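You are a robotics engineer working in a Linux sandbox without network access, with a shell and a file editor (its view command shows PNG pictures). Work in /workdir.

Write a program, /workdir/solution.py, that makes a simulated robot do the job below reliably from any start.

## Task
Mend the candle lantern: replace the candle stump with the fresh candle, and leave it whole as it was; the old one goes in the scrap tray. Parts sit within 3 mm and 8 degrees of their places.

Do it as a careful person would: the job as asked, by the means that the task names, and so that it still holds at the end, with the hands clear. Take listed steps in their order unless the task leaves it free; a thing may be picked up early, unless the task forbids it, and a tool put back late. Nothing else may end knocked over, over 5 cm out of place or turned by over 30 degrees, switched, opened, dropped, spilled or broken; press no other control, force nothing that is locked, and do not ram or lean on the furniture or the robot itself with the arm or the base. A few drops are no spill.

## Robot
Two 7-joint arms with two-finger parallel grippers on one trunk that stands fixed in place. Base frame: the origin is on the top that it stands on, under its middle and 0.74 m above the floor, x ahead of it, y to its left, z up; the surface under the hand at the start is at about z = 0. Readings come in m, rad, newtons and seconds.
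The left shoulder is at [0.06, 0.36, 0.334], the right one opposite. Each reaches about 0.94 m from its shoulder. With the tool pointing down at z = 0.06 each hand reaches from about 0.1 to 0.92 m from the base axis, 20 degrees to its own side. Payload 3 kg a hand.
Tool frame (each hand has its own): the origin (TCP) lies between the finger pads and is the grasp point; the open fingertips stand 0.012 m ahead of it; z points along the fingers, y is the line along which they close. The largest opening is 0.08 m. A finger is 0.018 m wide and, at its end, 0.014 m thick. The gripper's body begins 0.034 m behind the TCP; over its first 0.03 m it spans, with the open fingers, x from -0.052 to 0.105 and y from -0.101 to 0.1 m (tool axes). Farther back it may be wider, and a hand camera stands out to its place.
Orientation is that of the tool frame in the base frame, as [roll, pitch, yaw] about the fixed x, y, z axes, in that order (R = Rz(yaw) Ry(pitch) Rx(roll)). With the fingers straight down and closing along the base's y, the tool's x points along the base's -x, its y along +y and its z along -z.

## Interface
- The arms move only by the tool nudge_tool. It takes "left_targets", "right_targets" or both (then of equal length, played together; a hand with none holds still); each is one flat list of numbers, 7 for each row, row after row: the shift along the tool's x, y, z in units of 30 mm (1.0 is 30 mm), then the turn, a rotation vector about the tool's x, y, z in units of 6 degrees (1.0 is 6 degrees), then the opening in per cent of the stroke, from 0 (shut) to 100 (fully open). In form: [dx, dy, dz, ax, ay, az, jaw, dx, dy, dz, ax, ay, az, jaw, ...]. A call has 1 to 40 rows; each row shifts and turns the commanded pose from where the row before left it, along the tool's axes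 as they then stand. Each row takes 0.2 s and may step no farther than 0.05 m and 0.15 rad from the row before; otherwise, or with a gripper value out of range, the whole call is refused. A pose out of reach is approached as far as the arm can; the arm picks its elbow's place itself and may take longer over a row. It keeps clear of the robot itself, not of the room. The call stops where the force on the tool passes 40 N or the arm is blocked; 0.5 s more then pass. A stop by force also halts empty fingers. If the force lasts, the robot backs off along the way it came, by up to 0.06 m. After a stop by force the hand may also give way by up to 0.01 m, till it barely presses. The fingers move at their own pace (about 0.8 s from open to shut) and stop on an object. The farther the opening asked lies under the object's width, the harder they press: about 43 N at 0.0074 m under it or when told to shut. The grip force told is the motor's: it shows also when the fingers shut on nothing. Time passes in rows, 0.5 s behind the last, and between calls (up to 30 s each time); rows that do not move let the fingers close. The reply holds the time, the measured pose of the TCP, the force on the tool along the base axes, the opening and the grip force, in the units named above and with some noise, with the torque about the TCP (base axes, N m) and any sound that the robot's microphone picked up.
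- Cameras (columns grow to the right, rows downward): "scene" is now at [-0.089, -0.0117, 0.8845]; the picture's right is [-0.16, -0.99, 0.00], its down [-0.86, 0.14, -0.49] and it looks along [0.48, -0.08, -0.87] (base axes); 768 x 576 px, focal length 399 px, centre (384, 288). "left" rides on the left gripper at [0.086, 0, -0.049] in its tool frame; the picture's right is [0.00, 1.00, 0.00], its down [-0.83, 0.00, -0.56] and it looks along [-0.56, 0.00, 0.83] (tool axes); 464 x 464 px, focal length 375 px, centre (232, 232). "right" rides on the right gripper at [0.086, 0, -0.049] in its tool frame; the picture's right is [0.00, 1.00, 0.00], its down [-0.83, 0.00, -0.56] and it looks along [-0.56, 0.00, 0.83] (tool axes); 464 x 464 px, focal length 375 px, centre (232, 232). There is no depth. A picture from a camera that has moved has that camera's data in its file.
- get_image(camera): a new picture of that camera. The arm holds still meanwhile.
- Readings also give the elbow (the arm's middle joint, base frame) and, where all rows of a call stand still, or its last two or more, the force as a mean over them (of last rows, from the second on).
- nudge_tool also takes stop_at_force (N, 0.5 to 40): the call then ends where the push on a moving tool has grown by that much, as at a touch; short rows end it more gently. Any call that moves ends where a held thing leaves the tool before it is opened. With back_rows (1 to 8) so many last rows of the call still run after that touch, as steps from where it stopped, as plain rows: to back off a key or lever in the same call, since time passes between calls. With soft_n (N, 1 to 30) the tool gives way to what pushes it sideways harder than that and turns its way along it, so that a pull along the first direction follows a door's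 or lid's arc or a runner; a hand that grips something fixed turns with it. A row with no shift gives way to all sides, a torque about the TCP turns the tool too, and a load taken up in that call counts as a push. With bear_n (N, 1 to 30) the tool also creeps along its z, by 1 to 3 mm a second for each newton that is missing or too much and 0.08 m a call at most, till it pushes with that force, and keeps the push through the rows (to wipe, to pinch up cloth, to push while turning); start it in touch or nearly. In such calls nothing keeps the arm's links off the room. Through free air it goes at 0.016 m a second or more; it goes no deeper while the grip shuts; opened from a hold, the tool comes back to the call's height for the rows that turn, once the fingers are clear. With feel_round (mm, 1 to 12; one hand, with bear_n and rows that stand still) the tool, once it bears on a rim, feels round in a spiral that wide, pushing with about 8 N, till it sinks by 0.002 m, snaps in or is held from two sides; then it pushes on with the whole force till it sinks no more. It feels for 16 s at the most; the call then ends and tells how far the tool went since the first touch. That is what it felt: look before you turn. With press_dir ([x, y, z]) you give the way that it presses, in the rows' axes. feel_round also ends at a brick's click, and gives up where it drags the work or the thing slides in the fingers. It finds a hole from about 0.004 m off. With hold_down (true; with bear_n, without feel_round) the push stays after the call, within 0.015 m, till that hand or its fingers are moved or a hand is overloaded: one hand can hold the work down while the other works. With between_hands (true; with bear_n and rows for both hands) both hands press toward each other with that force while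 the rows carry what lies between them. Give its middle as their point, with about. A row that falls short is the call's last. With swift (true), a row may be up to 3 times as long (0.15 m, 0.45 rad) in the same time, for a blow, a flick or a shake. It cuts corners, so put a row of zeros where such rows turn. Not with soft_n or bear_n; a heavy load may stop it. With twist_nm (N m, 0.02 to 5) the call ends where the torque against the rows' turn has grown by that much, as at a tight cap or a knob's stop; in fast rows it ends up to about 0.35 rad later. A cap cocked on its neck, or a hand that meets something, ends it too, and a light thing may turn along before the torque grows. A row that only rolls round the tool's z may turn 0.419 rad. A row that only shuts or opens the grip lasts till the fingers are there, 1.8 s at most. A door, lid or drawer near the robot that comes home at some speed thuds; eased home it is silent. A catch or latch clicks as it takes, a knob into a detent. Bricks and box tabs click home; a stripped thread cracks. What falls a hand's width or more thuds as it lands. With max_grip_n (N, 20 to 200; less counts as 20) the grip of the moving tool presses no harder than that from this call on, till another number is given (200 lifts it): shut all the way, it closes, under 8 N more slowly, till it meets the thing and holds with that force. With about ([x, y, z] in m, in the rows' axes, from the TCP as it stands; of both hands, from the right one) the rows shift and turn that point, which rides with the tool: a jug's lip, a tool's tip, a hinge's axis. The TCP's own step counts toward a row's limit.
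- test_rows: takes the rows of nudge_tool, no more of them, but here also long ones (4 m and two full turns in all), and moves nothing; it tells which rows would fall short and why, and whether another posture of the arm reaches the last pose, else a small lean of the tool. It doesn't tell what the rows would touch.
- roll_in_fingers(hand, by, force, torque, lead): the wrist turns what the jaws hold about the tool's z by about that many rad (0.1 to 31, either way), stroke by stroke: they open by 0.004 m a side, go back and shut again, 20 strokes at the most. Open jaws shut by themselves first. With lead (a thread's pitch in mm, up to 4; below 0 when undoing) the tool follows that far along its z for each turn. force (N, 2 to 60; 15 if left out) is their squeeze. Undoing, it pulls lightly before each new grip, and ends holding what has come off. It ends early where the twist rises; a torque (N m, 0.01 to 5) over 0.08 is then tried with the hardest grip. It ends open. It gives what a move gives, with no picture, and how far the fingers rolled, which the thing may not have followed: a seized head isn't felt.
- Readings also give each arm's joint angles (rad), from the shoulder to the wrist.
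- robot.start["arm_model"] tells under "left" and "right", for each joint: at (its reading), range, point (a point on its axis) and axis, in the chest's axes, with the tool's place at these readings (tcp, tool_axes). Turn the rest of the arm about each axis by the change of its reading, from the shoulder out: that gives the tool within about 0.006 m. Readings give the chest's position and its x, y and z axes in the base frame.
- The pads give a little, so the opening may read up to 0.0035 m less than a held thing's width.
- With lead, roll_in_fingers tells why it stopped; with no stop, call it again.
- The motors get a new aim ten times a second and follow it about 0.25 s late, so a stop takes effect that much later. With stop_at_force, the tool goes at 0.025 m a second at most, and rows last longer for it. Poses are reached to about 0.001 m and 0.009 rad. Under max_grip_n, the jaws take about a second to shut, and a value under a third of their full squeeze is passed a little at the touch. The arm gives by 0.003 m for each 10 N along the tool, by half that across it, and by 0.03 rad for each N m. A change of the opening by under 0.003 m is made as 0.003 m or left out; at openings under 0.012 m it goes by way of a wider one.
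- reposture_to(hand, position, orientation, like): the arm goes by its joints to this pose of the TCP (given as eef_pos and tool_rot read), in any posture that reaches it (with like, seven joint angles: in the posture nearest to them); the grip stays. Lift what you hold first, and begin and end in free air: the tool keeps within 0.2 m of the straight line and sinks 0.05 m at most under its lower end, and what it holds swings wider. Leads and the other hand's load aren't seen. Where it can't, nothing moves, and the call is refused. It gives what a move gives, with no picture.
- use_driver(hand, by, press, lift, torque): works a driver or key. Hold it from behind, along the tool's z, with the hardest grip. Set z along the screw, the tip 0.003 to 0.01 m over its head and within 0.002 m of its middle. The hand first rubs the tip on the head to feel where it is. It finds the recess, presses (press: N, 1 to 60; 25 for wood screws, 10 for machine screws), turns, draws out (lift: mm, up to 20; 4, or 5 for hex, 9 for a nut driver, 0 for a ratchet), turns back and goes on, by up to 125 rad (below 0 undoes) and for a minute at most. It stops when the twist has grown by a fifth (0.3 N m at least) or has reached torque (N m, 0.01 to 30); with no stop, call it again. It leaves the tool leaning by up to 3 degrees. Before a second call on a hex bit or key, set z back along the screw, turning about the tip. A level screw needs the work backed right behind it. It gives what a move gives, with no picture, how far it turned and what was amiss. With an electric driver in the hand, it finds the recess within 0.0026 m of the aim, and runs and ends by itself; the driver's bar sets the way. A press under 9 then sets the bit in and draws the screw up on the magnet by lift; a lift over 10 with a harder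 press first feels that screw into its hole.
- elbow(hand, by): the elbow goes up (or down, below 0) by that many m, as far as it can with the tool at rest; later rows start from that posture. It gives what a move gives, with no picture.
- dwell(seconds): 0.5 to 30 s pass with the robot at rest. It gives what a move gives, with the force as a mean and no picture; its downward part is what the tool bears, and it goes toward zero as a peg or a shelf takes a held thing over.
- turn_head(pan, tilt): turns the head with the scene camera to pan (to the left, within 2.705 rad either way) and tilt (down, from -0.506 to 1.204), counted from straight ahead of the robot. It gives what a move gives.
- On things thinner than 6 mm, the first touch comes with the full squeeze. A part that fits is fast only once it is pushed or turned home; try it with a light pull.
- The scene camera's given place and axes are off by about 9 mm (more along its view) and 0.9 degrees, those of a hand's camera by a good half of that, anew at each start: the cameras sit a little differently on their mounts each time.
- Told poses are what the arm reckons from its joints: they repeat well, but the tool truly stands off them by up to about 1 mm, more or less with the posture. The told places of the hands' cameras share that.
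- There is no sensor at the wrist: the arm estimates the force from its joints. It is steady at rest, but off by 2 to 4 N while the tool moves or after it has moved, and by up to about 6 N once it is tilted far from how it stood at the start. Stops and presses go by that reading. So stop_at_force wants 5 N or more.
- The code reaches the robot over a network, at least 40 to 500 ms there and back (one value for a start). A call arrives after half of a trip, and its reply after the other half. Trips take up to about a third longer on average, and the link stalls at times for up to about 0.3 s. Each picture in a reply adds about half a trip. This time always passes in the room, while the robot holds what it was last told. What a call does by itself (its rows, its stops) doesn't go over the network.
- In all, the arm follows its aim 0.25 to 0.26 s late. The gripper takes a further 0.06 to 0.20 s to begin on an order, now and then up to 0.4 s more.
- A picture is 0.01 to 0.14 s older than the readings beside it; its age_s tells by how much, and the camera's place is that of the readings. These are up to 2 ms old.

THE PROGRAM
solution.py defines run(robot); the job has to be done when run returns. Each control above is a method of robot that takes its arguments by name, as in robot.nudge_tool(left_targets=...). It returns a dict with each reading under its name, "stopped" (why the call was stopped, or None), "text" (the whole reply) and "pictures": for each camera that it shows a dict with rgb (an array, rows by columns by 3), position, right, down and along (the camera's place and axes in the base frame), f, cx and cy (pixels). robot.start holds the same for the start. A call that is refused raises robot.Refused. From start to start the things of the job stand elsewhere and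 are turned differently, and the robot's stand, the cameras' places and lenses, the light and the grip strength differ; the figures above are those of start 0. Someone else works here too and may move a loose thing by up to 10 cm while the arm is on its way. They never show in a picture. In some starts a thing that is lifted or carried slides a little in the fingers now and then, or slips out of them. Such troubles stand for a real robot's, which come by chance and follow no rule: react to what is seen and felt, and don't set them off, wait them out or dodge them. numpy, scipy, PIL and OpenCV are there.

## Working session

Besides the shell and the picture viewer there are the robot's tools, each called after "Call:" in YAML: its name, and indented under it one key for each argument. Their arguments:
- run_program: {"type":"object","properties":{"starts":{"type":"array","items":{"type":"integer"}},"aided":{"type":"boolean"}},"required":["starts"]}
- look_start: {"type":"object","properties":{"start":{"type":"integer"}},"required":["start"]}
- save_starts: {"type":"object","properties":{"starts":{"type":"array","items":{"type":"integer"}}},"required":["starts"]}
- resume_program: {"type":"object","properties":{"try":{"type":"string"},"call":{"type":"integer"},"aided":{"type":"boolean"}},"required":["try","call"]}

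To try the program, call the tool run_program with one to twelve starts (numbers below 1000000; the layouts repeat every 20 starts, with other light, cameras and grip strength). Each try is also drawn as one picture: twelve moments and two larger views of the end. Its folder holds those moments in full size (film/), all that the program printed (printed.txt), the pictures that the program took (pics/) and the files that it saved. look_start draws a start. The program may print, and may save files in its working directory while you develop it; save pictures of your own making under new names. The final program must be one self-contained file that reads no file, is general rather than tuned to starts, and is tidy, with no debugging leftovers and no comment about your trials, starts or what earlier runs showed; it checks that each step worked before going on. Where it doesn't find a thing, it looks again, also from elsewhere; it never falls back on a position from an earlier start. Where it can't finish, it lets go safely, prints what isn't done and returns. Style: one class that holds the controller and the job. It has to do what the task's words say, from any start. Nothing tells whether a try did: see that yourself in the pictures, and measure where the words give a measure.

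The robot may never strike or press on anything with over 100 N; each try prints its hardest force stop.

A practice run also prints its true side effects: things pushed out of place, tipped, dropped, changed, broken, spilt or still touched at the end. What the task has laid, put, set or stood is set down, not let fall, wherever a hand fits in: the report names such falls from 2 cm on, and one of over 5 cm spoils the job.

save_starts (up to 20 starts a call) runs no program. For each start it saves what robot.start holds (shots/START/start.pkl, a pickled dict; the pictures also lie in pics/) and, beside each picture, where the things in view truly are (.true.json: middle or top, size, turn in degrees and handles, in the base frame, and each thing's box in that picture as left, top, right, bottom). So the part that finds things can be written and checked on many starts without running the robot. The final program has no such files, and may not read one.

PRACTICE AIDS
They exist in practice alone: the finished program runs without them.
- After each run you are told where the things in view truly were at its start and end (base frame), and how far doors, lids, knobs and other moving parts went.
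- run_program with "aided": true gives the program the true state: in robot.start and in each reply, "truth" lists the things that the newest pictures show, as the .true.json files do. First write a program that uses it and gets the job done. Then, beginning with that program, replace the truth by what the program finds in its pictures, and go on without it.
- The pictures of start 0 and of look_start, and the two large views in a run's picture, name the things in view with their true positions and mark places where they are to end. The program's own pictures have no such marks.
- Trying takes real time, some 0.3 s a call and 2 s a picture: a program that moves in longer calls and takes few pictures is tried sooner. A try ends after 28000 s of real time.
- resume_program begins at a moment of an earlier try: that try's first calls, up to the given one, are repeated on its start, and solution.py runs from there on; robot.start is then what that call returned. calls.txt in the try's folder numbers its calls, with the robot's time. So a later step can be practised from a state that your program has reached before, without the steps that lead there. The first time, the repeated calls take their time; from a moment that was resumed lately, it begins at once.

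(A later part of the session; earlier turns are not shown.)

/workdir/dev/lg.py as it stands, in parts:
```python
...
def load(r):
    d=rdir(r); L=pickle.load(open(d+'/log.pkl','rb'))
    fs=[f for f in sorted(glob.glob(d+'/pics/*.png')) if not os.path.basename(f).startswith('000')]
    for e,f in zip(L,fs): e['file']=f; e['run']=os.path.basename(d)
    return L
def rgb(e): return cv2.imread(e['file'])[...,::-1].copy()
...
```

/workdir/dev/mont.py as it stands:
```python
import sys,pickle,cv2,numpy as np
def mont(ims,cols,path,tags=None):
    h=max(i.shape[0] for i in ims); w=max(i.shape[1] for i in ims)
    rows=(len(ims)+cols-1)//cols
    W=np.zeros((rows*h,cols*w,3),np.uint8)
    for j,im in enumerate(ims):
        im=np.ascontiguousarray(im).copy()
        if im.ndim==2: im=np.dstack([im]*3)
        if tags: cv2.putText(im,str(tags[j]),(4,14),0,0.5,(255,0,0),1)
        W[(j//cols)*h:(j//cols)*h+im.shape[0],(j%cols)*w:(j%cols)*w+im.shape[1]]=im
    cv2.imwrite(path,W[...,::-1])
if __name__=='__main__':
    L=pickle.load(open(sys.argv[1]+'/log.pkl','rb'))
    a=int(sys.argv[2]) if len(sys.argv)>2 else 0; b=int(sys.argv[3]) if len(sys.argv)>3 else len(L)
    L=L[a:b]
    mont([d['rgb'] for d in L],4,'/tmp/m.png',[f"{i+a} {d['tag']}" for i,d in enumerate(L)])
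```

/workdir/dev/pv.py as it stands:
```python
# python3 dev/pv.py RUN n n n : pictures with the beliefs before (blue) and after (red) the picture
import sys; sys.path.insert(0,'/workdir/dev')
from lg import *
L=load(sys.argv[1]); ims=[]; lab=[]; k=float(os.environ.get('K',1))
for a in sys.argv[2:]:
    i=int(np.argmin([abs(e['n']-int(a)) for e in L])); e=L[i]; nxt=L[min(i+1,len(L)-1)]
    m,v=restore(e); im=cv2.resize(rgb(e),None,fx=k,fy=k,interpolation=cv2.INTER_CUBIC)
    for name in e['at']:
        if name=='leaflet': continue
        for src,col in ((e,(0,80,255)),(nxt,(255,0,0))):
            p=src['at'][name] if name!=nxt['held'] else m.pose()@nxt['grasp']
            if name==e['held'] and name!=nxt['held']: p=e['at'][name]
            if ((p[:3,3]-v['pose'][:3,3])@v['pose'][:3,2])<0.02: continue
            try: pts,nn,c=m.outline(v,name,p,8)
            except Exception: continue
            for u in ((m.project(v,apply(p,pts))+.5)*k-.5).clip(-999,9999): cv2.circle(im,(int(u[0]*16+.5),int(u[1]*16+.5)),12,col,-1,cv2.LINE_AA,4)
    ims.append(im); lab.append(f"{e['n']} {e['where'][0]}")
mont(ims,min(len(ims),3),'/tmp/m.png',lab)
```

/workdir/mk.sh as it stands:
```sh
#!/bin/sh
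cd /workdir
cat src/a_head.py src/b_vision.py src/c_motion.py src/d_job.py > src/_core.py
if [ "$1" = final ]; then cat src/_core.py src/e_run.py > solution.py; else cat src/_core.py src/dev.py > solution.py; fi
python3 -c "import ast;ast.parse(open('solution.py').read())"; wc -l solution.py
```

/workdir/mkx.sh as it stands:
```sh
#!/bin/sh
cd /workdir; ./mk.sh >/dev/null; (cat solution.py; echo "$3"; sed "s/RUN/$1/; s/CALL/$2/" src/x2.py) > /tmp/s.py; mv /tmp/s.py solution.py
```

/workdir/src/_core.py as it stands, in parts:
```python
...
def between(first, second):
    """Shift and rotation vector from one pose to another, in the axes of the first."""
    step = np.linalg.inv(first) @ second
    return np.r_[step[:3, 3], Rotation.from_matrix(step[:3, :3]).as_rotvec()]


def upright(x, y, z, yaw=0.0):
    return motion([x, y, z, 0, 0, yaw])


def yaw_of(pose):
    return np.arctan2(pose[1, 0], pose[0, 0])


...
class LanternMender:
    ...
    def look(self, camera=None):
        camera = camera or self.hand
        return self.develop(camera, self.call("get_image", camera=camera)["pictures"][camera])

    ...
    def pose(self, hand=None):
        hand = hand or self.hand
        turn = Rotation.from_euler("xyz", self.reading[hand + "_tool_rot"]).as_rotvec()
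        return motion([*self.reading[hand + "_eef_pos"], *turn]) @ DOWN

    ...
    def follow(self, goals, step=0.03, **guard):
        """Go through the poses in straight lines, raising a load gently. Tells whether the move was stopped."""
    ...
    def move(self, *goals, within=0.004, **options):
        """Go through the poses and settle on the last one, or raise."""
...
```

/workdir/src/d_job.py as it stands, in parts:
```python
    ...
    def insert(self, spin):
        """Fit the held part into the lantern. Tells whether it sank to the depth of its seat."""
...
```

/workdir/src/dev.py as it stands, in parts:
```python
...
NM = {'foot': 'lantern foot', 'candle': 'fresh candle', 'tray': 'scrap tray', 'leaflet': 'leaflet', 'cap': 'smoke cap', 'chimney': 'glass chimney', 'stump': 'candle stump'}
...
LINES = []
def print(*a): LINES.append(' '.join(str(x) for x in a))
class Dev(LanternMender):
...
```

```bash
cd /workdir; grep -v "TRUE MOVE" runs/017_start104/dev.txt | cut -c1-250 | sed 's/  */ /g'
```

```text
 [7] touch 0.6 candle err [ -0.3 2.1 -17.4] yaw 0.1 tilt 0.6/0 at [ 369.2 -108.5 53.9] xy off [ 0.9 -0.3]
off 0 0 0 above 0.6 ([0.37, -0.111, 0.013], -42.0, 0) {'foot': ([0.37, -0.11, 0.013], -42.0, 0), 'candle': ([0.37, -0.108, 0.049], 138.0, 1)}
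 [14] touch 0.7 candle err [ 0.9 2.2 -17.3] yaw 0.0 tilt 0.5/0 at [ 369.5 -105. 53.9] xy off [-0.2 -1.7]
off 2 0 0 above 0.7 ([0.369, -0.109, 0.013], -42.0, 0) {'foot': ([0.369, -0.107, 0.013], -42.0, 0), 'candle': ([0.369, -0.106, 0.049], 138.0, 1)}
 [24] !!! TRUE SLIDE candle [-0.7 -0.6 -6.2] -> [-1.2 0.2 -5.2] yaw 0 tilt 0 5 hand [ 367.8 -105.9 56.2] gap 0.0498
 [25] touch 2.7 candle err [ -1.4 0.4 -15.3] yaw -0.1 tilt 0.2/0 at [ 366.9 -105. 53.9] xy off [0.1 0.4]
off -2 0 0 above 2.7 ([0.369, -0.106, 0.013], -42.0, 0) {'foot': ([0.369, -0.106, 0.013], -42.0, 0), 'candle': ([0.366, -0.104, 0.051], 138.0, 5)}
 [28] !!! TRUE SLIDE candle [-1.5 -0.1 -5.6] -> [-1.3 0.6 -5.8] yaw 0 tilt 5 2 hand [ 366.5 -104.7 67.9] gap 0.0498
 [30] !!! TRUE SLIDE candle [-0.8 0.2 -5.7] -> [-0.5 0.1 -5.6] yaw 0 tilt 2 5 hand [ 366.3 -102.4 56.6] gap 0.0498
 [34] touch 2.8 candle err [ 1. 2.2 -15.2] yaw -0.0 tilt 0.3/5 at [ 366.7 -102.1 53.9] xy off [-0.3 -0.7]
off 0 2 0 above 2.8 ([0.369, -0.106, 0.013], -42.0, 0) {'foot': ([0.369, -0.106, 0.013], -42.0, 0), 'candle': ([0.366, -0.102, 0.051], 138.0, 6)}
 [37] !!! TRUE SLIDE candle [-0.8 -0.6 -6.1] -> [-0.8 0. -5.5] yaw 0 tilt 6 2 hand [ 370.5 -107.9 67.5] gap 0.0498
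 [40] !!! TRUE SLIDE candle [-0.9 0.3 -5.2] -> [-1.1 0.2 -5.3] yaw 0 tilt 2 5 hand [ 369.7 -105.8 57.3] gap 0.0498
 [44] touch 3.1 candle err [ 4.5 -2.5 -13.9] yaw -0.1 tilt 0.4/6 at [ 369.7 -104.8 53.9] xy off [ 0.2 -0.6]
off 0 -2 0 above 3.1 ([0.369, -0.106, 0.013], -42.0, 0) {'foot': ([0.369, -0.106, 0.013], -42.0, 0), 'candle': ([0.369, -0.105, 0.051], 138.0, 5)}
 [47] !!! TRUE SLIDE candle [-0.5 -0.3 -5.1] -> [-1. 0.3 -5.3] yaw 0 tilt 5 2 hand [ 368.5 -103.3 67.4] gap 0.0498
 [49] !!! TRUE SLIDE candle [-1.2 -0. -5.6] -> [-1.3 0.7 -5.4] yaw 0 tilt 2 5 hand [ 367.5 -102.3 57.4] gap 0.0498
 [53] touch 2.9 candle err [ -2.4 3.4 -15.1] yaw 0.0 tilt 0.2/5 at [ 368.1 -100.7 53.9] xy off [-1.1 -0.9]
off 2 2 0 above 2.9 ([0.369, -0.106, 0.013], -42.0, 0) {'foot': ([0.369, -0.105, 0.013], -42.0, 0), 'candle': ([0.366, -0.101, 0.051], 138.0, 5)}
 [56] !!! TRUE SLIDE candle [-1.1 -0.7 -5.1] -> [-1.1 0.1 -6. ] yaw 0 tilt 5 2 hand [ 367.7 -104.2 68.1] gap 0.0498
 [60] !!! TRUE SLIDE candle [-0.5 -0.1 -6. ] -> [-1.3 -0.2 -5.6] yaw 1 tilt 2 5 hand [ 366.1 -101.7 56.6] gap 0.0498
 [64] touch 2.6 candle err [ -0.3 -0.6 -15.4] yaw -0.3 tilt 0.1/5 at [ 366.4 -101.6 53.9] xy off [-0.3 0. ]
off -2 2 0 above 2.6 ([0.37, -0.104, 0.013], -42.0, 0) {'foot': ([0.37, -0.104, 0.013], -42.0, 0), 'candle': ([0.365, -0.101, 0.051], 138.0, 5)}
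 [67] !!! TRUE SLIDE candle [-0.6 0. -5.4] -> [-1.1 0.5 -5.8] yaw -1 tilt 5 2 hand [ 372.5 -104.5 67.9] gap 0.0498
 [69] !!! TRUE SLIDE candle [-1.1 -0.2 -5.7] -> [-1.1 0.1 -5.6] yaw 1 tilt 1 5 hand [ 370.7 -102.8 57.6] gap 0.0498
 [73] touch 2.7 candle err [ 5.2 -0.3 -15.3] yaw -0.1 tilt 0.2/5 at [ 372. -101.3 53.9] xy off [-1.4 -1. ]
off 2 -2 0 above 2.7 ([0.37, -0.104, 0.013], -42.0, 0) {'foot': ([0.37, -0.103, 0.013], -42.0, 0), 'candle': ([0.37, -0.102, 0.051], 138.0, 5)}
 [76] !!! TRUE SLIDE candle [-1.3 -0.5 -5.6] -> [-1.5 0.3 -5.5] yaw 0 tilt 5 2 hand [ 369.9 -105.6 67.6] gap 0.0498
 [79] !!! TRUE SLIDE candle [-1. -0.1 -6. ] -> [-0.8 0.2 -6.1] yaw 1 tilt 1 5 hand [ 369.5 -103.7 60.1] gap 0.0498
 [83] touch 2.3 candle err [ -0.8 -2.2 -15.7] yaw -0.2 tilt 0.2/5 at [ 369.4 -103.3 53.9] xy off [0.2 0.1]
off -2 -2 0 above 2.3 ([0.37, -0.103, 0.013], -42.0, 0) {'foot': ([0.37, -0.103, 0.013], -42.0, 0), 'candle': ([0.369, -0.103, 0.051], 138.0, 5)}
 [86] !!! TRUE SLIDE candle [-0.9 -0. -5.8] -> [-0.9 -0.4 -6.2] yaw -1 tilt 5 2 hand [ 369.8 -103.6 68.2] gap 0.0498
 [88] !!! TRUE SLIDE candle [-1. -0.4 -5.9] -> [-0.3 -0. -5.7] yaw 0 tilt 1 6 hand [ 368.3 -101.2 57.7] gap 0.0498
 [92] touch 2.5 candle err [ 0.9 3. -15.5] yaw 4.2 tilt 0.1/5 at [ 369. -100.5 53.9] xy off [-0.6 -0.5]
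off 0 0 4 above 2.5 ([0.37, -0.103, 0.013], -42.0, 0) {'foot': ([0.37, -0.102, 0.013], -41.0, 0), 'candle': ([0.368, -0.1, 0.051], 142.0, 5)}
 [95] !!! TRUE SLIDE candle [-0.8 -0.6 -5.6] -> [-1.1 0.4 -5.1] yaw -1 tilt 5 1 hand [ 369.5 -102.5 68.2] gap 0.0498
 [97] !!! TRUE SLIDE candle [-1. 0.3 -5.5] -> [-1.2 -0. -4.7] yaw 1 tilt 2 5 hand [ 368.9 -100.8 59.7] gap 0.0498
 [101] touch 3.8 candle err [ 1.3 0.6 -14.2] yaw -6.7 tilt 0.3/5 at [369.3 -99.5 53.9] xy off [-0.7 -0.9]
off 0 0 -4 above 3.8 ([0.37, -0.102, 0.013], -40.0, 0) {'foot': ([0.37, -0.102, 0.013], -41.0, 0), 'candle': ([0.368, -0.1, 0.052], 136.0, 5)}
 [104] !!! TRUE SLIDE candle [-1.2 -0.4 -5.5] -> [-1. -0.1 -5.3] yaw 0 tilt 5 1 hand [ 369.8 -100.9 68.3] gap 0.0498
 [106] !!! TRUE SLIDE candle [-1.1 0.3 -5.4] -> [-0.5 -0.3 -4.8] yaw 0 tilt 1 5 hand [ 368.6 -100. 57.8] gap 0.0498
 [110] touch 3.5 candle err [ 0.9 1.6 -14.5] yaw 9.2 tilt 0.3/5 at [368.8 -98.2 53.9] xy off [-0.4 -0.3]
off 1 1 6 above 3.5 ([0.37, -0.102, 0.013], -41.0, 0) {'foot': ([0.37, -0.099, 0.013], -38.0, 0), 'candle': ([0.368, -0.098, 0.052], 145.0, 5)}
 [113] !!! TRUE SLIDE candle [-1.6 0.1 -5.4] -> [-1. 0.5 -5. ] yaw 0 tilt 5 1 hand [ 369.4 -100.5 68.1] gap 0.0498
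 [119] touch 6.1 candle err [ 2.2 0.6 -12.9] yaw -9.0 tilt 0.0/5 at [369.5 -97.9 53.9] xy off [ 0.1 -0.5]
off -1 -1 -6 above 6.1 ([0.37, -0.099, 0.013], -38.0, 0) {'foot': ([0.37, -0.099, 0.013], -38.0, 0), 'candle': ([0.369, -0.098, 0.055], 136.0, 5)}
 [122] !!! TRUE SLIDE candle [-0.9 0.4 -4.8] -> [-1.1 -0.1 -5.8] yaw 0 tilt 5 1 hand [371.9 -97. 67.8] gap 0.0498
 [124] !!! TRUE SLIDE candle [-1.3 -0. -4.8] -> [-1.3 -0.2 -4.9] yaw 0 tilt 1 4 hand [370.2 -95.6 57.9] gap 0.0498
 [128] touch 3.2 candle err [ 1.8 2.3 -15.8] yaw 5.9 tilt 0.1/5 at [370.9 -94.2 53.9] xy off [-0.7 -1.5]
off 3 0 0 above 3.2 ([0.37, -0.099, 0.013], -38.0, 0) {'foot': ([0.371, -0.097, 0.013], -38.0, 0), 'candle': ([0.369, -0.095, 0.051], 142.0, 5)}
 [131] !!! TRUE SLIDE candle [-0.9 0.4 -5.9] -> [-0.7 -0.2 -5.8] yaw 0 tilt 6 1 hand [368.6 -99.7 66.8] gap 0.0498
 [134] !!! TRUE SLIDE candle [-0.9 -0.5 -5.5] -> [-1. 0.3 -5.5] yaw 0 tilt 1 4 hand [368.6 -96.8 59.5] gap 0.0498
 [138] touch 6.0 candle err [ -0.8 -2.6 -11. ] yaw 0.1 tilt 0.2/6 at [368.2 -96.9 53.9] xy off [0.5 0.3]
off -3 0 0 above 6.0 ([0.371, -0.097, 0.013], -38.0, 0) {'foot': ([0.371, -0.097, 0.013], -38.0, 0), 'candle': ([0.368, -0.096, 0.055], 142.0, 5)}
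 [141] !!! TRUE SLIDE candle [-0.2 -1. -4.9] -> [-1.1 0.3 -5.5] yaw 0 tilt 6 2 hand [367.6 -96.3 68.6] gap 0.0498
 [144] !!! TRUE SLIDE candle [-0.6 0.1 -5.6] -> [-0.4 -0.2 -5.3] yaw 0 tilt 1 5 hand [367.5 -93.1 56.3] gap 0.0498
 [148] touch 2.4 candle err [ -0.2 5.1 -15.6] yaw 0.1 tilt 0.2/6 at [367.7 -92.7 53.9] xy off [-0.4 -0.2]
off 0 3 0 above 2.4 ([0.371, -0.097, 0.013], -38.0, 0) {'foot': ([0.371, -0.097, 0.013], -38.0, 0), 'candle': ([0.367, -0.092, 0.051], 142.0, 6)}
 [151] !!! TRUE SLIDE candle [-1.3 0.4 -5.3] -> [-1. 0.5 -5.6] yaw 0 tilt 6 1 hand [373.4 -99.4 67.7] gap 0.0498
 [153] !!! TRUE SLIDE candle [-1.2 0.3 -5.2] -> [-1.1 0.8 -5.1] yaw 0 tilt 1 5 hand [372.4 -97.3 56.1] gap 0.0498
 [157] touch 2.1 candle err [ 5.7 -4.5 -15.9] yaw -0.3 tilt 0.2/6 at [372.4 -96.4 53.9] xy off [-0.2 -1.1]
off 0 -3 0 above 2.1 ([0.371, -0.097, 0.013], -38.0, 0) {'foot': ([0.371, -0.097, 0.013], -38.0, 0), 'candle': ([0.371, -0.097, 0.051], 142.0, 5)}
```

```bash
cd /workdir; cat > src/x2.py <<'EOF'
import pickle
def run(robot):
    d = Dev(robot)
    e = [e for e in pickle.load(open('/workdir/runs/RUN/log.pkl','rb')) if e['n'] == CALL][0]
    d.at, d.on, d.held, d.grasp, d.mount, d.hand = e['at'], e['on'], e['held'], e['grasp'], e['mount'], e['hand']
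    d.jaw = 0.0; d.handled = {'cap','chimney','stump','candle'}
    name = d.held
    np.set_printoptions(precision=1)
    def tr():
        T = {k: t for t in d.reading.get('truth') or [] for k, n in NM.items() if t['name'] == n and 'centre' in t}
        return {k: (T[k]['centre'], T[k]['yaw'], T[k]['tilt']) for k in ('foot', name) if k in T}
    def ft():
        R = d.pose()[:3, :3].T
        return np.r_[R @ d.reading[d.hand + '_ft_force'], R @ d.reading[d.hand + '_ft_torque']]
    try:
        base = upright(*d.pose()[:2, 3], 0.0539, yaw_of(d.pose())) @ upright(0.0005, -0.0013, 0)
        d.move(upright(0, 0, 0.016) @ base, within=0.0005); d.look()
        d.move(upright(0, 0, 0.008) @ base, within=0.0004)
        for x, y, z in PATH:
            goal = base @ upright(x / 1000, y / 1000, z / 1000)
            d.aim[d.hand] = d.last_goal if hasattr(d, 'last_goal') else d.aim[d.hand]
            d.follow([goal], step=0.001); d.last_goal = goal
            d.look()
            print(d.n, (x, y, z), between(base, d.pose()) * 1000, ft(), tr())
    except BaseException: print(traceback.format_exc())
    open('dev.txt', 'w').write('\n'.join(LINES) + '\n')
    pickle.dump(d.log, open('log.pkl', 'wb'))
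EOF
./mkx.sh 014_start104 123 "PATH=[(0,0,6),(0,0,3),(0,0,1.5),(0,1,1.5),(0,2,1.5),(0,3,1.5),(0,5,1.5),(0,7,1.5),(0,5,1.5),(0,4,1.5),(0,3,1.5),(0,1,1.5),(0,-1,1.5),(0,0,1.5),(1,0,1.5),(2,0,1.5),(3,0,1.5),(5,0,1.5),(3,0,1.5),(1,0,1.5),(0,0,1.5),(-1,0,1.5),(-3,0,1.5)]"
```

```text
(no output)
```

Call:
resume_program:
  try: "runs/014_start104"
  call: 127
  aided: true

```text
start 104: the program ran to its end; ended at 325 s after 55 calls; force stops 0; side effects: lantern candle is still touched; picture: runs/018_start104/film.png
truly, at the start (base frame, m): lantern foot middle [0.37, -0.111, 0.013], turned -42.0 degrees; fresh candle middle [0.337, 0.09, 0.032], turned 134.0 degrees; glass chimney middle [0.37, -0.111, 0.104], turned -42.0 degrees; smoke cap middle [0.37, -0.111, 0.209], turned -42.0 degrees; candle stump middle [0.37, -0.111, 0.045], turned -42.0 degrees; scrap tray top [0.31, -0.41, 0.004], turned -90.0 degrees; leaflet middle [0.617, 0.0, 0.133], turned -100.0 degrees
truly, at the end (base frame, m): lantern foot middle [0.371, -0.11, 0.013], turned -42.0 degrees; fresh candle middle [0.37, -0.11, 0.05], turned 138.0 degrees; glass chimney middle [0.449, 0.283, 0.088], turned -42.0 degrees; smoke cap middle [0.19, -0.118, 0.026], turned -42.0 degrees; candle stump middle [0.312, -0.373, 0.033], turned -136.0 degrees; scrap tray top [0.31, -0.41, 0.004], turned -90.0 degrees; leaflet middle [0.617, 0.0, 0.133], turned -100.0 degrees; scrap tray middle [0.31, -0.41, 0.013], turned -90.0 degrees
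```

```bash
cd /workdir; grep -v "TRUE MOVE" runs/018_start104/dev.txt | cut -c1-200 | sed "s/  */ /g; s/'foot'/F/; s/'candle'/C/"; python3 - <<'EOF'
import sys; sys.path.insert(0,'dev')
from lg import *
L=load('runs/018_start104')
idx=[0,3,8,13,18,23]
mont([cv2.resize(rgb(L[i])[110:330,60:400],None,fx=1.4,fy=1.4,interpolation=cv2.INTER_CUBIC) for i in idx],3,'/tmp/m.png',[str(L[i]['n']) for i in idx])
EOF
```

```text
11 (0, 0, 6) [ 0.1 -0.1 6.1 5.6 5. -0. ] [ 0.5 0.9 -3.3 -0.1 -0. 0. ] {F: ([0.37, -0.111, 0.013], -42.0, 0), C: ([0.37, -0.111, 0.054], 138.0, 0)}
13 (0, 0, 3) [ 0.5 -0.2 2.9 5.6 3. -0. ] [ 0.5 0.9 -2.4 -0.1 0. 0.1] {F: ([0.37, -0.111, 0.013], -42.0, 0), C: ([0.37, -0.111, 0.051], 138.0, 0)}
15 (0, 0, 1.5) [ 0.4 0.1 1.4 5.6 3. -0. ] [ 0.3 0.8 -2.4 -0.1 -0.1 -0. ] {F: ([0.37, -0.111, 0.013], -42.0, 0), C: ([0.37, -0.111, 0.049], 138.0, 0)}
17 (0, 1, 1.5) [ 0.1 0.9 1.8 1.6 4. -1. ] [ 0.1 -1.5 -2.5 -0.2 -0.1 -0. ] {F: ([0.371, -0.111, 0.013], -42.0, 0), C: ([0.371, -0.11, 0.05], 138.0, 0)}
19 (0, 2, 1.5) [ 0.1 1.1 1.4 -1.6 3. -3. ] [ 0.9 -2.2 -2.9 -0.3 -0.1 -0.1] {F: ([0.371, -0.111, 0.013], -42.0, 0), C: ([0.371, -0.11, 0.049], 138.0, 0)}
21 (0, 3, 1.5) [ 0.1 1.1 1.5 -1.6 3. -3. ] [ 0.7 -2.2 -2.7 -0.3 -0.1 -0.1] {F: ([0.371, -0.111, 0.013], -42.0, 0), C: ([0.371, -0.11, 0.049], 138.0, 0)}
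23 (0, 5, 1.5) [-0.1 2.6 1.8 -5.6 3. -3. ] [-0. -6.4 -0.5 -0.2 0. -0.1] {F: ([0.371, -0.11, 0.013], -42.0, 0), C: ([0.372, -0.109, 0.05], 138.0, 0)}
25 (0, 7, 1.5) [-0.2 3.3 1.9 -6.6 4. -5. ] [ 0.1 -7.1 -1.4 -0.3 0.1 -0.1] {F: ([0.372, -0.109, 0.013], -42.0, 0), C: ([0.372, -0.108, 0.05], 138.0, 0)}
27 (0, 5, 1.5) [-0. 3.2 1.8 -1.6 5. -3. ] [-1.5 -4.4 -0.8 -0.2 0.2 -0.1] {F: ([0.372, -0.109, 0.013], -42.0, 0), C: ([0.372, -0.109, 0.05], 138.0, 0)}
29 (0, 4, 1.5) [-0.1 3.1 1.6 -1.6 4. -3. ] [ 0.1 -3.1 -1.2 -0.2 0.1 -0.1] {F: ([0.372, -0.109, 0.013], -42.0, 0), C: ([0.372, -0.109, 0.049], 138.0, 0)}
31 (0, 3, 1.5) [-0.2 3.1 1.7 1.6 6. -2. ] [ 0.1 -0.4 -2.8 -0.1 0.2 -0. ] {F: ([0.372, -0.109, 0.013], -42.0, 0), C: ([0.372, -0.109, 0.05], 138.0, 0)}
33 (0, 1, 1.5) [ 0. 1.6 1.4 7.6 5. -2. ] [-0.5 3.8 -1.7 -0. 0.2 -0.2] {F: ([0.372, -0.109, 0.013], -42.0, 0), C: ([0.371, -0.11, 0.049], 138.0, 1)}
35 (0, -1, 1.5) [ 0.1 1.3 1.7 10.6 5. -1. ] [-0.3 7.2 -2.1 -0. 0. -0.2] {F: ([0.372, -0.109, 0.013], -42.0, 0), C: ([0.371, -0.11, 0.049], 138.0, 1)}
37 (0, 0, 1.5) [-0. 1.3 1.7 8.6 3. -1. ] [-0. 5. -2.5 -0.1 -0. -0.2] {F: ([0.372, -0.109, 0.013], -42.0, 0), C: ([0.371, -0.11, 0.049], 138.0, 1)}
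39 (1, 0, 1.5) [ 0.8 1.3 1.1 6.6 7. -2. ] [-2.7 4.6 -0.1 0.1 0.1 -0.3] {F: ([0.372, -0.109, 0.013], -42.0, 0), C: ([0.372, -0.111, 0.049], 138.0, 1)}
41 (2, 0, 1.5) [ 0.9 1.2 1.1 8.6 9. -2. ] [-3.9 4.3 -1.6 0.1 0.1 -0.2] {F: ([0.372, -0.109, 0.013], -42.0, 0), C: ([0.372, -0.111, 0.049], 138.0, 1)}
43 (3, 0, 1.5) [ 1.1 1.2 1.1 8.6 12. -1.1] [-6. 3. -1. 0.1 0.2 -0.3] {F: ([0.372, -0.109, 0.013], -42.0, 0), C: ([0.372, -0.111, 0.049], 138.0, 1)}
45 (5, 0, 1.5) [ 3.1 0.4 1.7 6.6 14. -1. ] [-8.3 3.1 0.7 0. 0.2 -0.2] {F: ([0.373, -0.111, 0.013], -42.0, 0), C: ([0.373, -0.113, 0.05], 138.0, 1)}
47 (3, 0, 1.5) [ 3. 0.5 1.5 5.6 9. -2. ] [-3.9 2.8 -1. -0.1 0. -0.1] {F: ([0.373, -0.111, 0.013], -42.0, 0), C: ([0.373, -0.113, 0.049], 138.0, 1)}
49 (1, 0, 1.5) [ 1.6 0.2 1.5 3.6 -0. -0. ] [ 2.6 2.7 -2. -0.1 -0.1 -0.1] {F: ([0.373, -0.111, 0.013], -42.0, 0), C: ([0.372, -0.111, 0.05], 138.0, 0)}
51 (0, 0, 1.5) [ 1.5 0.1 1.5 5.6 -0. -1. ] [ 2.4 2.8 -1.8 -0.1 -0.1 -0.1] {F: ([0.373, -0.111, 0.013], -42.0, 0), C: ([0.372, -0.111, 0.05], 138.0, 0)}
53 (-1, 0, 1.5) [ 1.1 0.1 1.6 4.6 -4. -1. ] [ 5.6 2.2 -2.6 -0. -0.2 -0.2] {F: ([0.372, -0.111, 0.013], -42.0, 0), C: ([0.371, -0.111, 0.05], 138.0, 0)}
55 (-3, 0, 1.5) [-0.7 0. 2.2 3.6 -6. -1. ] [ 5.6 2. -2.5 -0.2 -0.2 -0.1] {F: ([0.371, -0.11, 0.013], -42.0, 0), C: ([0.37, -0.11, 0.05], 138.0, 0)}
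```

View /tmp/m.png

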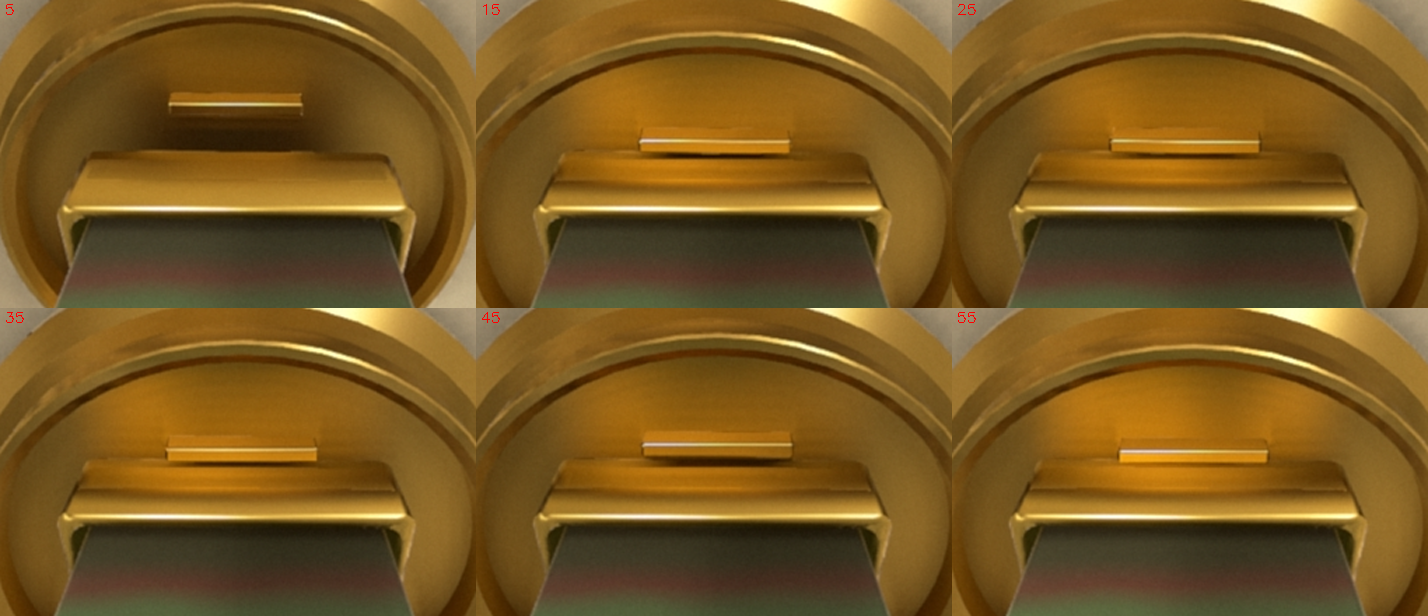

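```bash
cd /workdir; grep -n -B6 -A3 "53 N" runs/014_start103/dev.txt | cut -c1-170; python3 - <<'EOF'
import sys; sys.path.insert(0,'dev')
from lg import *
L=load('runs/014_start103')
for e in L:
    if 130<e['n']<155: print(e['n'],e['where'],e['reading']['right_eef_pos'],e['reading']['right_joint angles'],e['reading']['left_eef_pos'])
EOF
sed -n 140,147p runs/014_start103/calls.txt | cut -c1-200; grep -n -A14 "== chimney -> foot" runs/014_start101/dev.txt | cut -c1-170;  grep -E "Bringing|Stopped" runs/014_start101/dev.txt | cut -c1-100 | uniq -c
```

```text
56-   [130] picked  stump left gap 0.0577 [  0.    0.  -27.5] q [ 1.4  0.3 -0.1  2.6  0.1  0.2 -2.6]
57-   [133] held stump [0.72, 0.7, 0.22, 0.22] d=[0. 0. 0.] err [-1.7  0.  -0.2] yaw 2.8 tilt 0.1/0 gap 0.0577
58-   [135] touch -0.2 stump err [ -1.4   0.8 -21.2] yaw 2.8 tilt 0.1/0 at [ 259.6 -259.1   31.5] xy off [-0.1  0. ]
59-   [140] ['look_round', 'find'] spot tray True [0.93] err [ 0.2  1.1 -9. ] yaw 0.1 tilt 0.0/0 z=0.320
60-   [140] ['look_round', 'find'] spot stump True [0.65] err [-1.6 -0.4  0. ] yaw -0.2 tilt 0.0/0 z=0.320
61-== candle -> foot call 140 t=274.6 real 131
62:   [145] t=303.2 STOP stopped in row 35 (right hand): the force on the tool passed its limit at 53 N (the readin z 0.581 gap 0.0801
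63-   [145] NOTE right hand out of reach, approached as far as the arm can row 35 (row 35: the arm is stretched; short by 0.009 m and 0.017 rad)
64-Bringing the candle to the foot: the right hand was stopped on its way.
65-   [149] ['look_round', 'find'] spot candle True [0.83] err [-0.8  0.9  0. ] yaw 1.3 tilt 0.0/0 z=0.320
133 ['place'] [0.2316, -0.7305, 0.7385] [0.426, 0.319, -2.046, 1.012, 0.361, 2.25, -0.309] [0.2592, -0.2599, 0.0523]
140 ['look_round', 'find'] [0.2316, -0.7305, 0.7385] [0.426, 0.319, -2.046, 1.012, 0.361, 2.25, -0.309] [0.2893, -0.2077, 0.3202]
149 ['look_round', 'find'] [0.3562, 0.2502, 0.3203] [1.417, 0.442, -0.372, 1.518, 0.178, 1.22, -0.812] [0.2324, 0.7285, 0.7412]
151 ['look_round', 'find'] [0.2258, 0.0442, 0.3204] [1.531, -0.337, -0.332, 2.443, -0.126, 1.023, -0.546] [0.2324, 0.7285, 0.7412]
153 ['look_round', 'find'] [0.3542, 0.2484, 0.3197] [1.44, 0.433, -0.389, 1.538, 0.171, 1.206, -0.817] [0.2323, 0.7287, 0.7412]
140 274.8 s get_image
141 283.6 s nudge_tool
142 287.7 s nudge_tool
143 290.2 s nudge_tool
144 294.4 s reposture_to
145 303.2 s nudge_tool
146 304.1 s nudge_tool
147 312.1 s nudge_tool
110:== chimney -> foot call 276 t=442.2 real 225
111-   [278] ['look_round', 'find'] spot chimney True [0.7] err [ 2.9  3.9 -0.5] yaw -29.0 tilt 0.0/0 z=0.319
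112-   [282] ['pick', 'pick'] spot chimney True [0.49, 0.49, 0.23, 0.19, 0.07] err [ 1.   2.9 -0.5] yaw -29.0 tilt 0.0/0 z=0.224
113-   [285] ['pick', 'pick'] spot chimney True [0.55, 0.55, 0.2, 0.16, 0.17] err [ 0.2 -0.6 -0.5] yaw -29.0 tilt 0.0/0 z=0.157
114-   [293] held chimney [0.57, 0.57, 0.45, 0.18] d=[0. 0. 0.] err [ 0.8 -0.7  0.3] yaw -29.0 tilt 0.0/0 gap 0.0532
115-   [293] picked  chimney right gap 0.0532 [   0.1    0.  -156.5] q [ 0.9  0.7 -0.1  1.4  0.   1.  -0.2]
116-   [296] held chimney [0.57, 0.59, 0.3, 0.28] d=[ 0.  -0.   5.1] err [ 0.8 -0.1  5.2] yaw -28.6 tilt 0.4/0 gap 0.0532
117-   [296] ['line_up', 'insert'] spot foot True [0.49, 0.49, 0.21, 0.22, 0.14] err [ 0.2  1.3 -0.5] yaw -0.5 tilt 0.0/0 z=0.261
118-   [302] held chimney [0.49, 0.49, 0.47, 0.2] d=[0. 0. 0.] err [ 0.8 -0.5  4.9] yaw -28.6 tilt 0.2/0 gap 0.0532
119-   [302] ['line_up', 'insert'] spot foot False [0.31, 0.31, 0.16, 0.18, 0.16] err [ 0.2  1.3 -0.5] yaw -0.5 tilt 0.0/0 z=0.186
120-Bringing the chimney to the foot: lost sight of the foot.
121-   [305] held chimney [0.56, 0.64, 0.62, 0.25] d=[0. 0. 0.] err [-0.2 -0.9  5.3] yaw -28.6 tilt 0.3/0 gap 0.0532
122-   [305] ['line_up', 'insert'] spot foot True [0.47, 0.47, 0.18, 0.23, 0.16] err [ 0.   1.2 -0.5] yaw -0.5 tilt 0.0/0 z=0.255
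123-   [308] held chimney [0.46, 0.46, 0.49, 0.18] d=[0. 0. 0.] err [ 0.2 -0.5  5.3] yaw -28.6 tilt 0.2/0 gap 0.0532
124-   [308] ['line_up', 'insert'] spot foot False [0.31, 0.31, 0.17, 0.17, 0.19] err [ 0.   1.2 -0.5] yaw -0.5 tilt 0.0/0 z=0.185
     10 Bringing the chimney to the foot: lost sight of the foot.
      1 Stopped: couldn't bring the chimney to the foot. Not done: chimney to foot, cap to foot
```

```bash
cd /workdir; python3 dev/pv.py runs/014_start101 293 296 302
```

```text
(no output)
```

View /tmp/m.png

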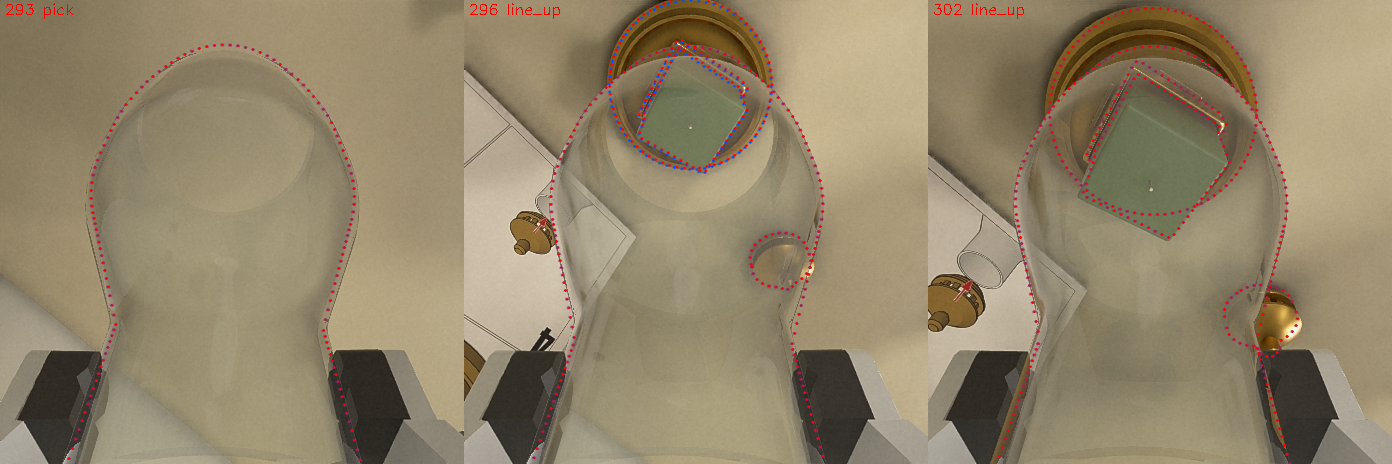

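```bash
cd /workdir; cat dev/ds.py dev/mnt.py dev/cal.py dev/refind.py | cut -c1-220; ls dev; du -sh runs
```

```text
"""dataset with true poses and mounts estimated from the truth"""
import sys; sys.path.insert(0,'/workdir/dev')
from lg import *
RUNS=sorted(d for d in glob.glob('/workdir/runs/*') if os.path.exists(d+'/log.pkl') and int(os.path.basename(d)[:3])>=9 and '012_' not in d)
H2=dict(HH,tray=.013)
def tpose(e,name):
    t=e['truth'].get(name)
    if not t or 'centre' not in t or (t.get('tilt') or 0)>0: return None
    c=np.array(t['centre']); z=c[2]-H2[name]
    for s in (0,0.004,0.016,0.183):
        if abs(z-s)<0.0011 and e['held']!=name: z=s
    return upright(c[0],c[1],z,np.radians(t['yaw']))
def truthify(m,e):
    for n in NM:
        p=tpose(e,n)
        if p is not None: m.at[n]=p
MF='/workdir/dev/mounts.pkl'
MOUNTS=pickle.load(open(MF,'rb')) if os.path.exists(MF) else {}
def true_view(e):
    m,v=restore(e); truthify(m,e)
    m.mount[e['cam']]=MOUNTS.get((e['run'],e['cam']),np.eye(4)); return m,v
import sys; sys.path.insert(0,'/workdir/dev')
from ds import *
from multiprocessing import Pool
def one(d):
    L=load(d); out={}
    for cam in ('left','right'):
        E=[e for e in L if e['cam']==cam]
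        if len(E)<5: continue
        items=[]
        for e in E:
            m,v=restore(e); truthify(m,e)
            for n in ('foot','cap','candle'):
                p=tpose(e,n)
                if p is None or e['held']==n or (n=='candle' and e['on'][n]=='foot' and e['on']['chimney']=='foot'): continue
                if e['held'] and n!='foot' or e['held']=='chimney': continue
                u=m.project(v,p[:3,3],np.eye(4))
                if (u<10).any() or u[0]>454 or u[1]>400: continue
                items.append((v,m.unhidden(v,n),n,p))
        x=between(np.eye(4),MOUNTS.get((os.path.basename(d),cam),np.eye(4)))
        if not x.any() or os.environ.get('FRESH'):
            m.mount[cam]=np.eye(4); M=[]
            for v,t,n,p in items[:30]:
                if np.linalg.norm((v['pose']-p)[:3,3])<0.15: continue
                st=np.arange(-8,9)*0.003
                loose=np.diag([0.01,0.01,0.01,0,0,0.2])[[0,1,2,5] if n in SQUARE else [0,1,2]]
                m.unhidden=lambda *a,t=t:t
                q,sh=m.search(v,n,[upright(0,0,z)@p for z in (-0.012,0,0.012)],grid(st,st,[0]),loose); del m.unhidden
                if sh>0.45: M.append((m.edges(v,t,n,q,3)[0],p))
            x=least_squares(lambda x:np.concatenate([m.misfit(a,p,motion(x)) for a,p in M]+[x/0.005]),np.zeros(6),loss='soft_l1',x_scale=0.005).x
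        for reach in (5,4,3):
            m.mount[cam]=motion(x)
            M=[(m.edges(v,t,n,p,reach)[0],p) for v,t,n,p in items]
            def f(x):
                mo=motion(x); return np.concatenate([m.misfit(a,p,mo)*min(1,np.linalg.norm((a[0]['pose']-p)[:3,3])/0.25) for a,p in M]+[x/0.005])
            r=least_squares(f,x,loss='soft_l1',f_scale=0.5,x_scale=0.005,max_nfev=15); x=r.x
        out[os.path.basename(d),cam]=motion(x)
        print(os.path.basename(d),cam,len(items),x*1000,np.median(np.abs(r.fun)).round(2),flush=True)
    return out
if __name__=='__main__':
    R_={}
    with Pool(2) as P:
        for o in P.imap(one,[d for d in RUNS if len(sys.argv)<2 or any(os.path.basename(d).startswith(a) for a in sys.argv[1:])]): R_.update(o)
    MOUNTS.update(R_); pickle.dump(MOUNTS,open(MF,'wb'))
import sys; sys.path.insert(0,'/workdir/dev')
from ds import *
from multiprocessing import Pool
import time
def one(d):
    L=load(d); out=[]; groups=[]
    for i,e in enumerate(L):
        if e['where'][0] in('sight','calibrate'):
            if not groups or groups[-1][-1] is not L[i-1] or L[i-1]['cam']!=e['cam']: groups.append([])
            groups[-1].append(e)
    for g in groups:
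        if len(g)<6: continue
        g=g[:6]
        if g[0]['where'][0]=='sight': g=[g[i] for i in (0,5,1,3,4,2)]
        m,v=restore(g[0]); it=iter(g); m.calibrated={'x'}
        m.travel=lambda *a,**k:None; m.unwind=lambda:None; m.survey_poses=lambda n:range(len(g))
        def look(c=None):
            e=next(it); m.reading=e['reading']; return m.develop(e['cam'],dict(e['pic'],rgb=rgb(e)))
        m.look=look; xy=g[3]['reading'][m.hand+'_eef_pos'][:2]
        name=min(['foot','candle','stump','cap'],key=lambda n:np.linalg.norm(m.at[n][:2,3]-xy)-0.02*(n=='foot'))
        m.slack=lambda h,p:-1; log=[]
        def adj(n,s): r=LanternMender.adjust_mount(m,n,s); log.append(int(r)); return r
        m.adjust_mount=adj; t0=time.time()
        try: m.calibrate(name); msg=''
        except Exception as x: msg=repr(x)[:60]
        T=MOUNTS.get((g[0]['run'],m.hand),np.eye(4)); tp=tpose(g[-1],name)
        out.append(f"{g[0]['run']:12s}{m.hand:6s}{name:7s}{''.join(map(str,log)):14s} mount {(between(np.eye(4),m.mount[m.hand])*1000).round(1)} d {(between(T,m.mount[m.hand])*1000).round(1)} pos {((m.at[name]-tp)[:2,3]*
        for k in ('travel','unwind','survey_poses','look','slack','adjust_mount'): delattr(m,k)
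    return out
if __name__=='__main__':
    with Pool(2) as P:
        for o in P.imap(one,[d for d in RUNS if int(os.path.basename(d)[:3])>=int(sys.argv[1])]):
            for l in o: print(l)
import sys; sys.path.insert(0,'/workdir/dev')
from shape import *
import collections,time
def one(d):
    out=[]; rs=np.random.RandomState(1)
    for e,m,v,n,p in cases(d):
        if e['where'][0] in('sight','calibrate') or (n=='chimney' and e['on'][n]=='foot') or (n!='foot' and e['held']): continue
        if np.linalg.norm((m.pose()-p)[:2,3])>0.1 or (n in('foot','cap') and rs.rand()<0.6): continue
        at=dict(m.at); a=rs.uniform(0,7); r=rs.uniform(0.01,0.1)
        q=upright(r*np.cos(a),r*np.sin(a),0)@p@upright(0,0,0,rs.uniform(-.4,.4)); m.believe(n,q); t0=time.time()
        t=m.unhidden(v,n); l,ls=m.fit(v,t,n,q,m.standing(n)); s,ss=m.scan(v,n,q,0.13); dt=time.time()-t0
        # absent: blank the true thing
        v2=dict(v,tones=v['tones'].copy()); hid=np.zeros((464,464),np.uint8)
        for _,rg in m.pieces[n]: cv2.fillConvexPoly(hid,cv2.convexHull(m.project(v,apply(p,rg.reshape(-1,3))).astype(np.int32)),1)
        v2['tones'][cv2.dilate(hid,np.ones((9,9)))>0]=np.nan
        f,fs=m.scan(v2,n,q,0.13)
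        E=lambda x:np.linalg.norm((x-p)[:2,3])*1000
        out.append((n,e['on'].get(n),m.pose()[2,3]-p[2,3]-GRIP_HEIGHT.get(n,.03)<0.02,e['run'],e['n'],E(l),ls,E(s),ss,fs,dt,s,f)); m.at=at
    return out
if __name__=='__main__':
    with Pool(2) as P: O=sum(P.map(one,RUNS[::int(sys.argv[1])],1),[])
    pickle.dump(O,open('/tmp/refind.pkl','wb'))
    G=collections.defaultdict(list)
    for x in O: G[x[:3]].append(x[5:11])
    for k,v in sorted(G.items(),key=str):
        v=np.array(v); ok=v[:,2]<6; wl=v[v[:,0]>6,1]
        print(k,len(v),'scan ok',ok.sum(),'share ok',np.percentile(v[ok,3],[0,10,50]) if ok.any() else '','share wrong',np.sort(v[~ok,3])[-4:],'wrong local',np.sort(wl)[-3:],'absent',np.percentile(v[:,4],[50,90,100]),'t'
ba.py
base.py
cal.py
cal0.npy
ds.py
e1.py
e2.py
e3.py
ev.sh
geo.py
held.py
hough.py
kin.py
lg.py
mnt.py
mont.py
mounts.pkl
ov.py
plan.py
plt.py
prof.py
prof2.py
pv.py
refind.py
refind_show.py
refit.py
shape.py
stump.py
sub.py
worst.py
yaw.py
756M	runs
```

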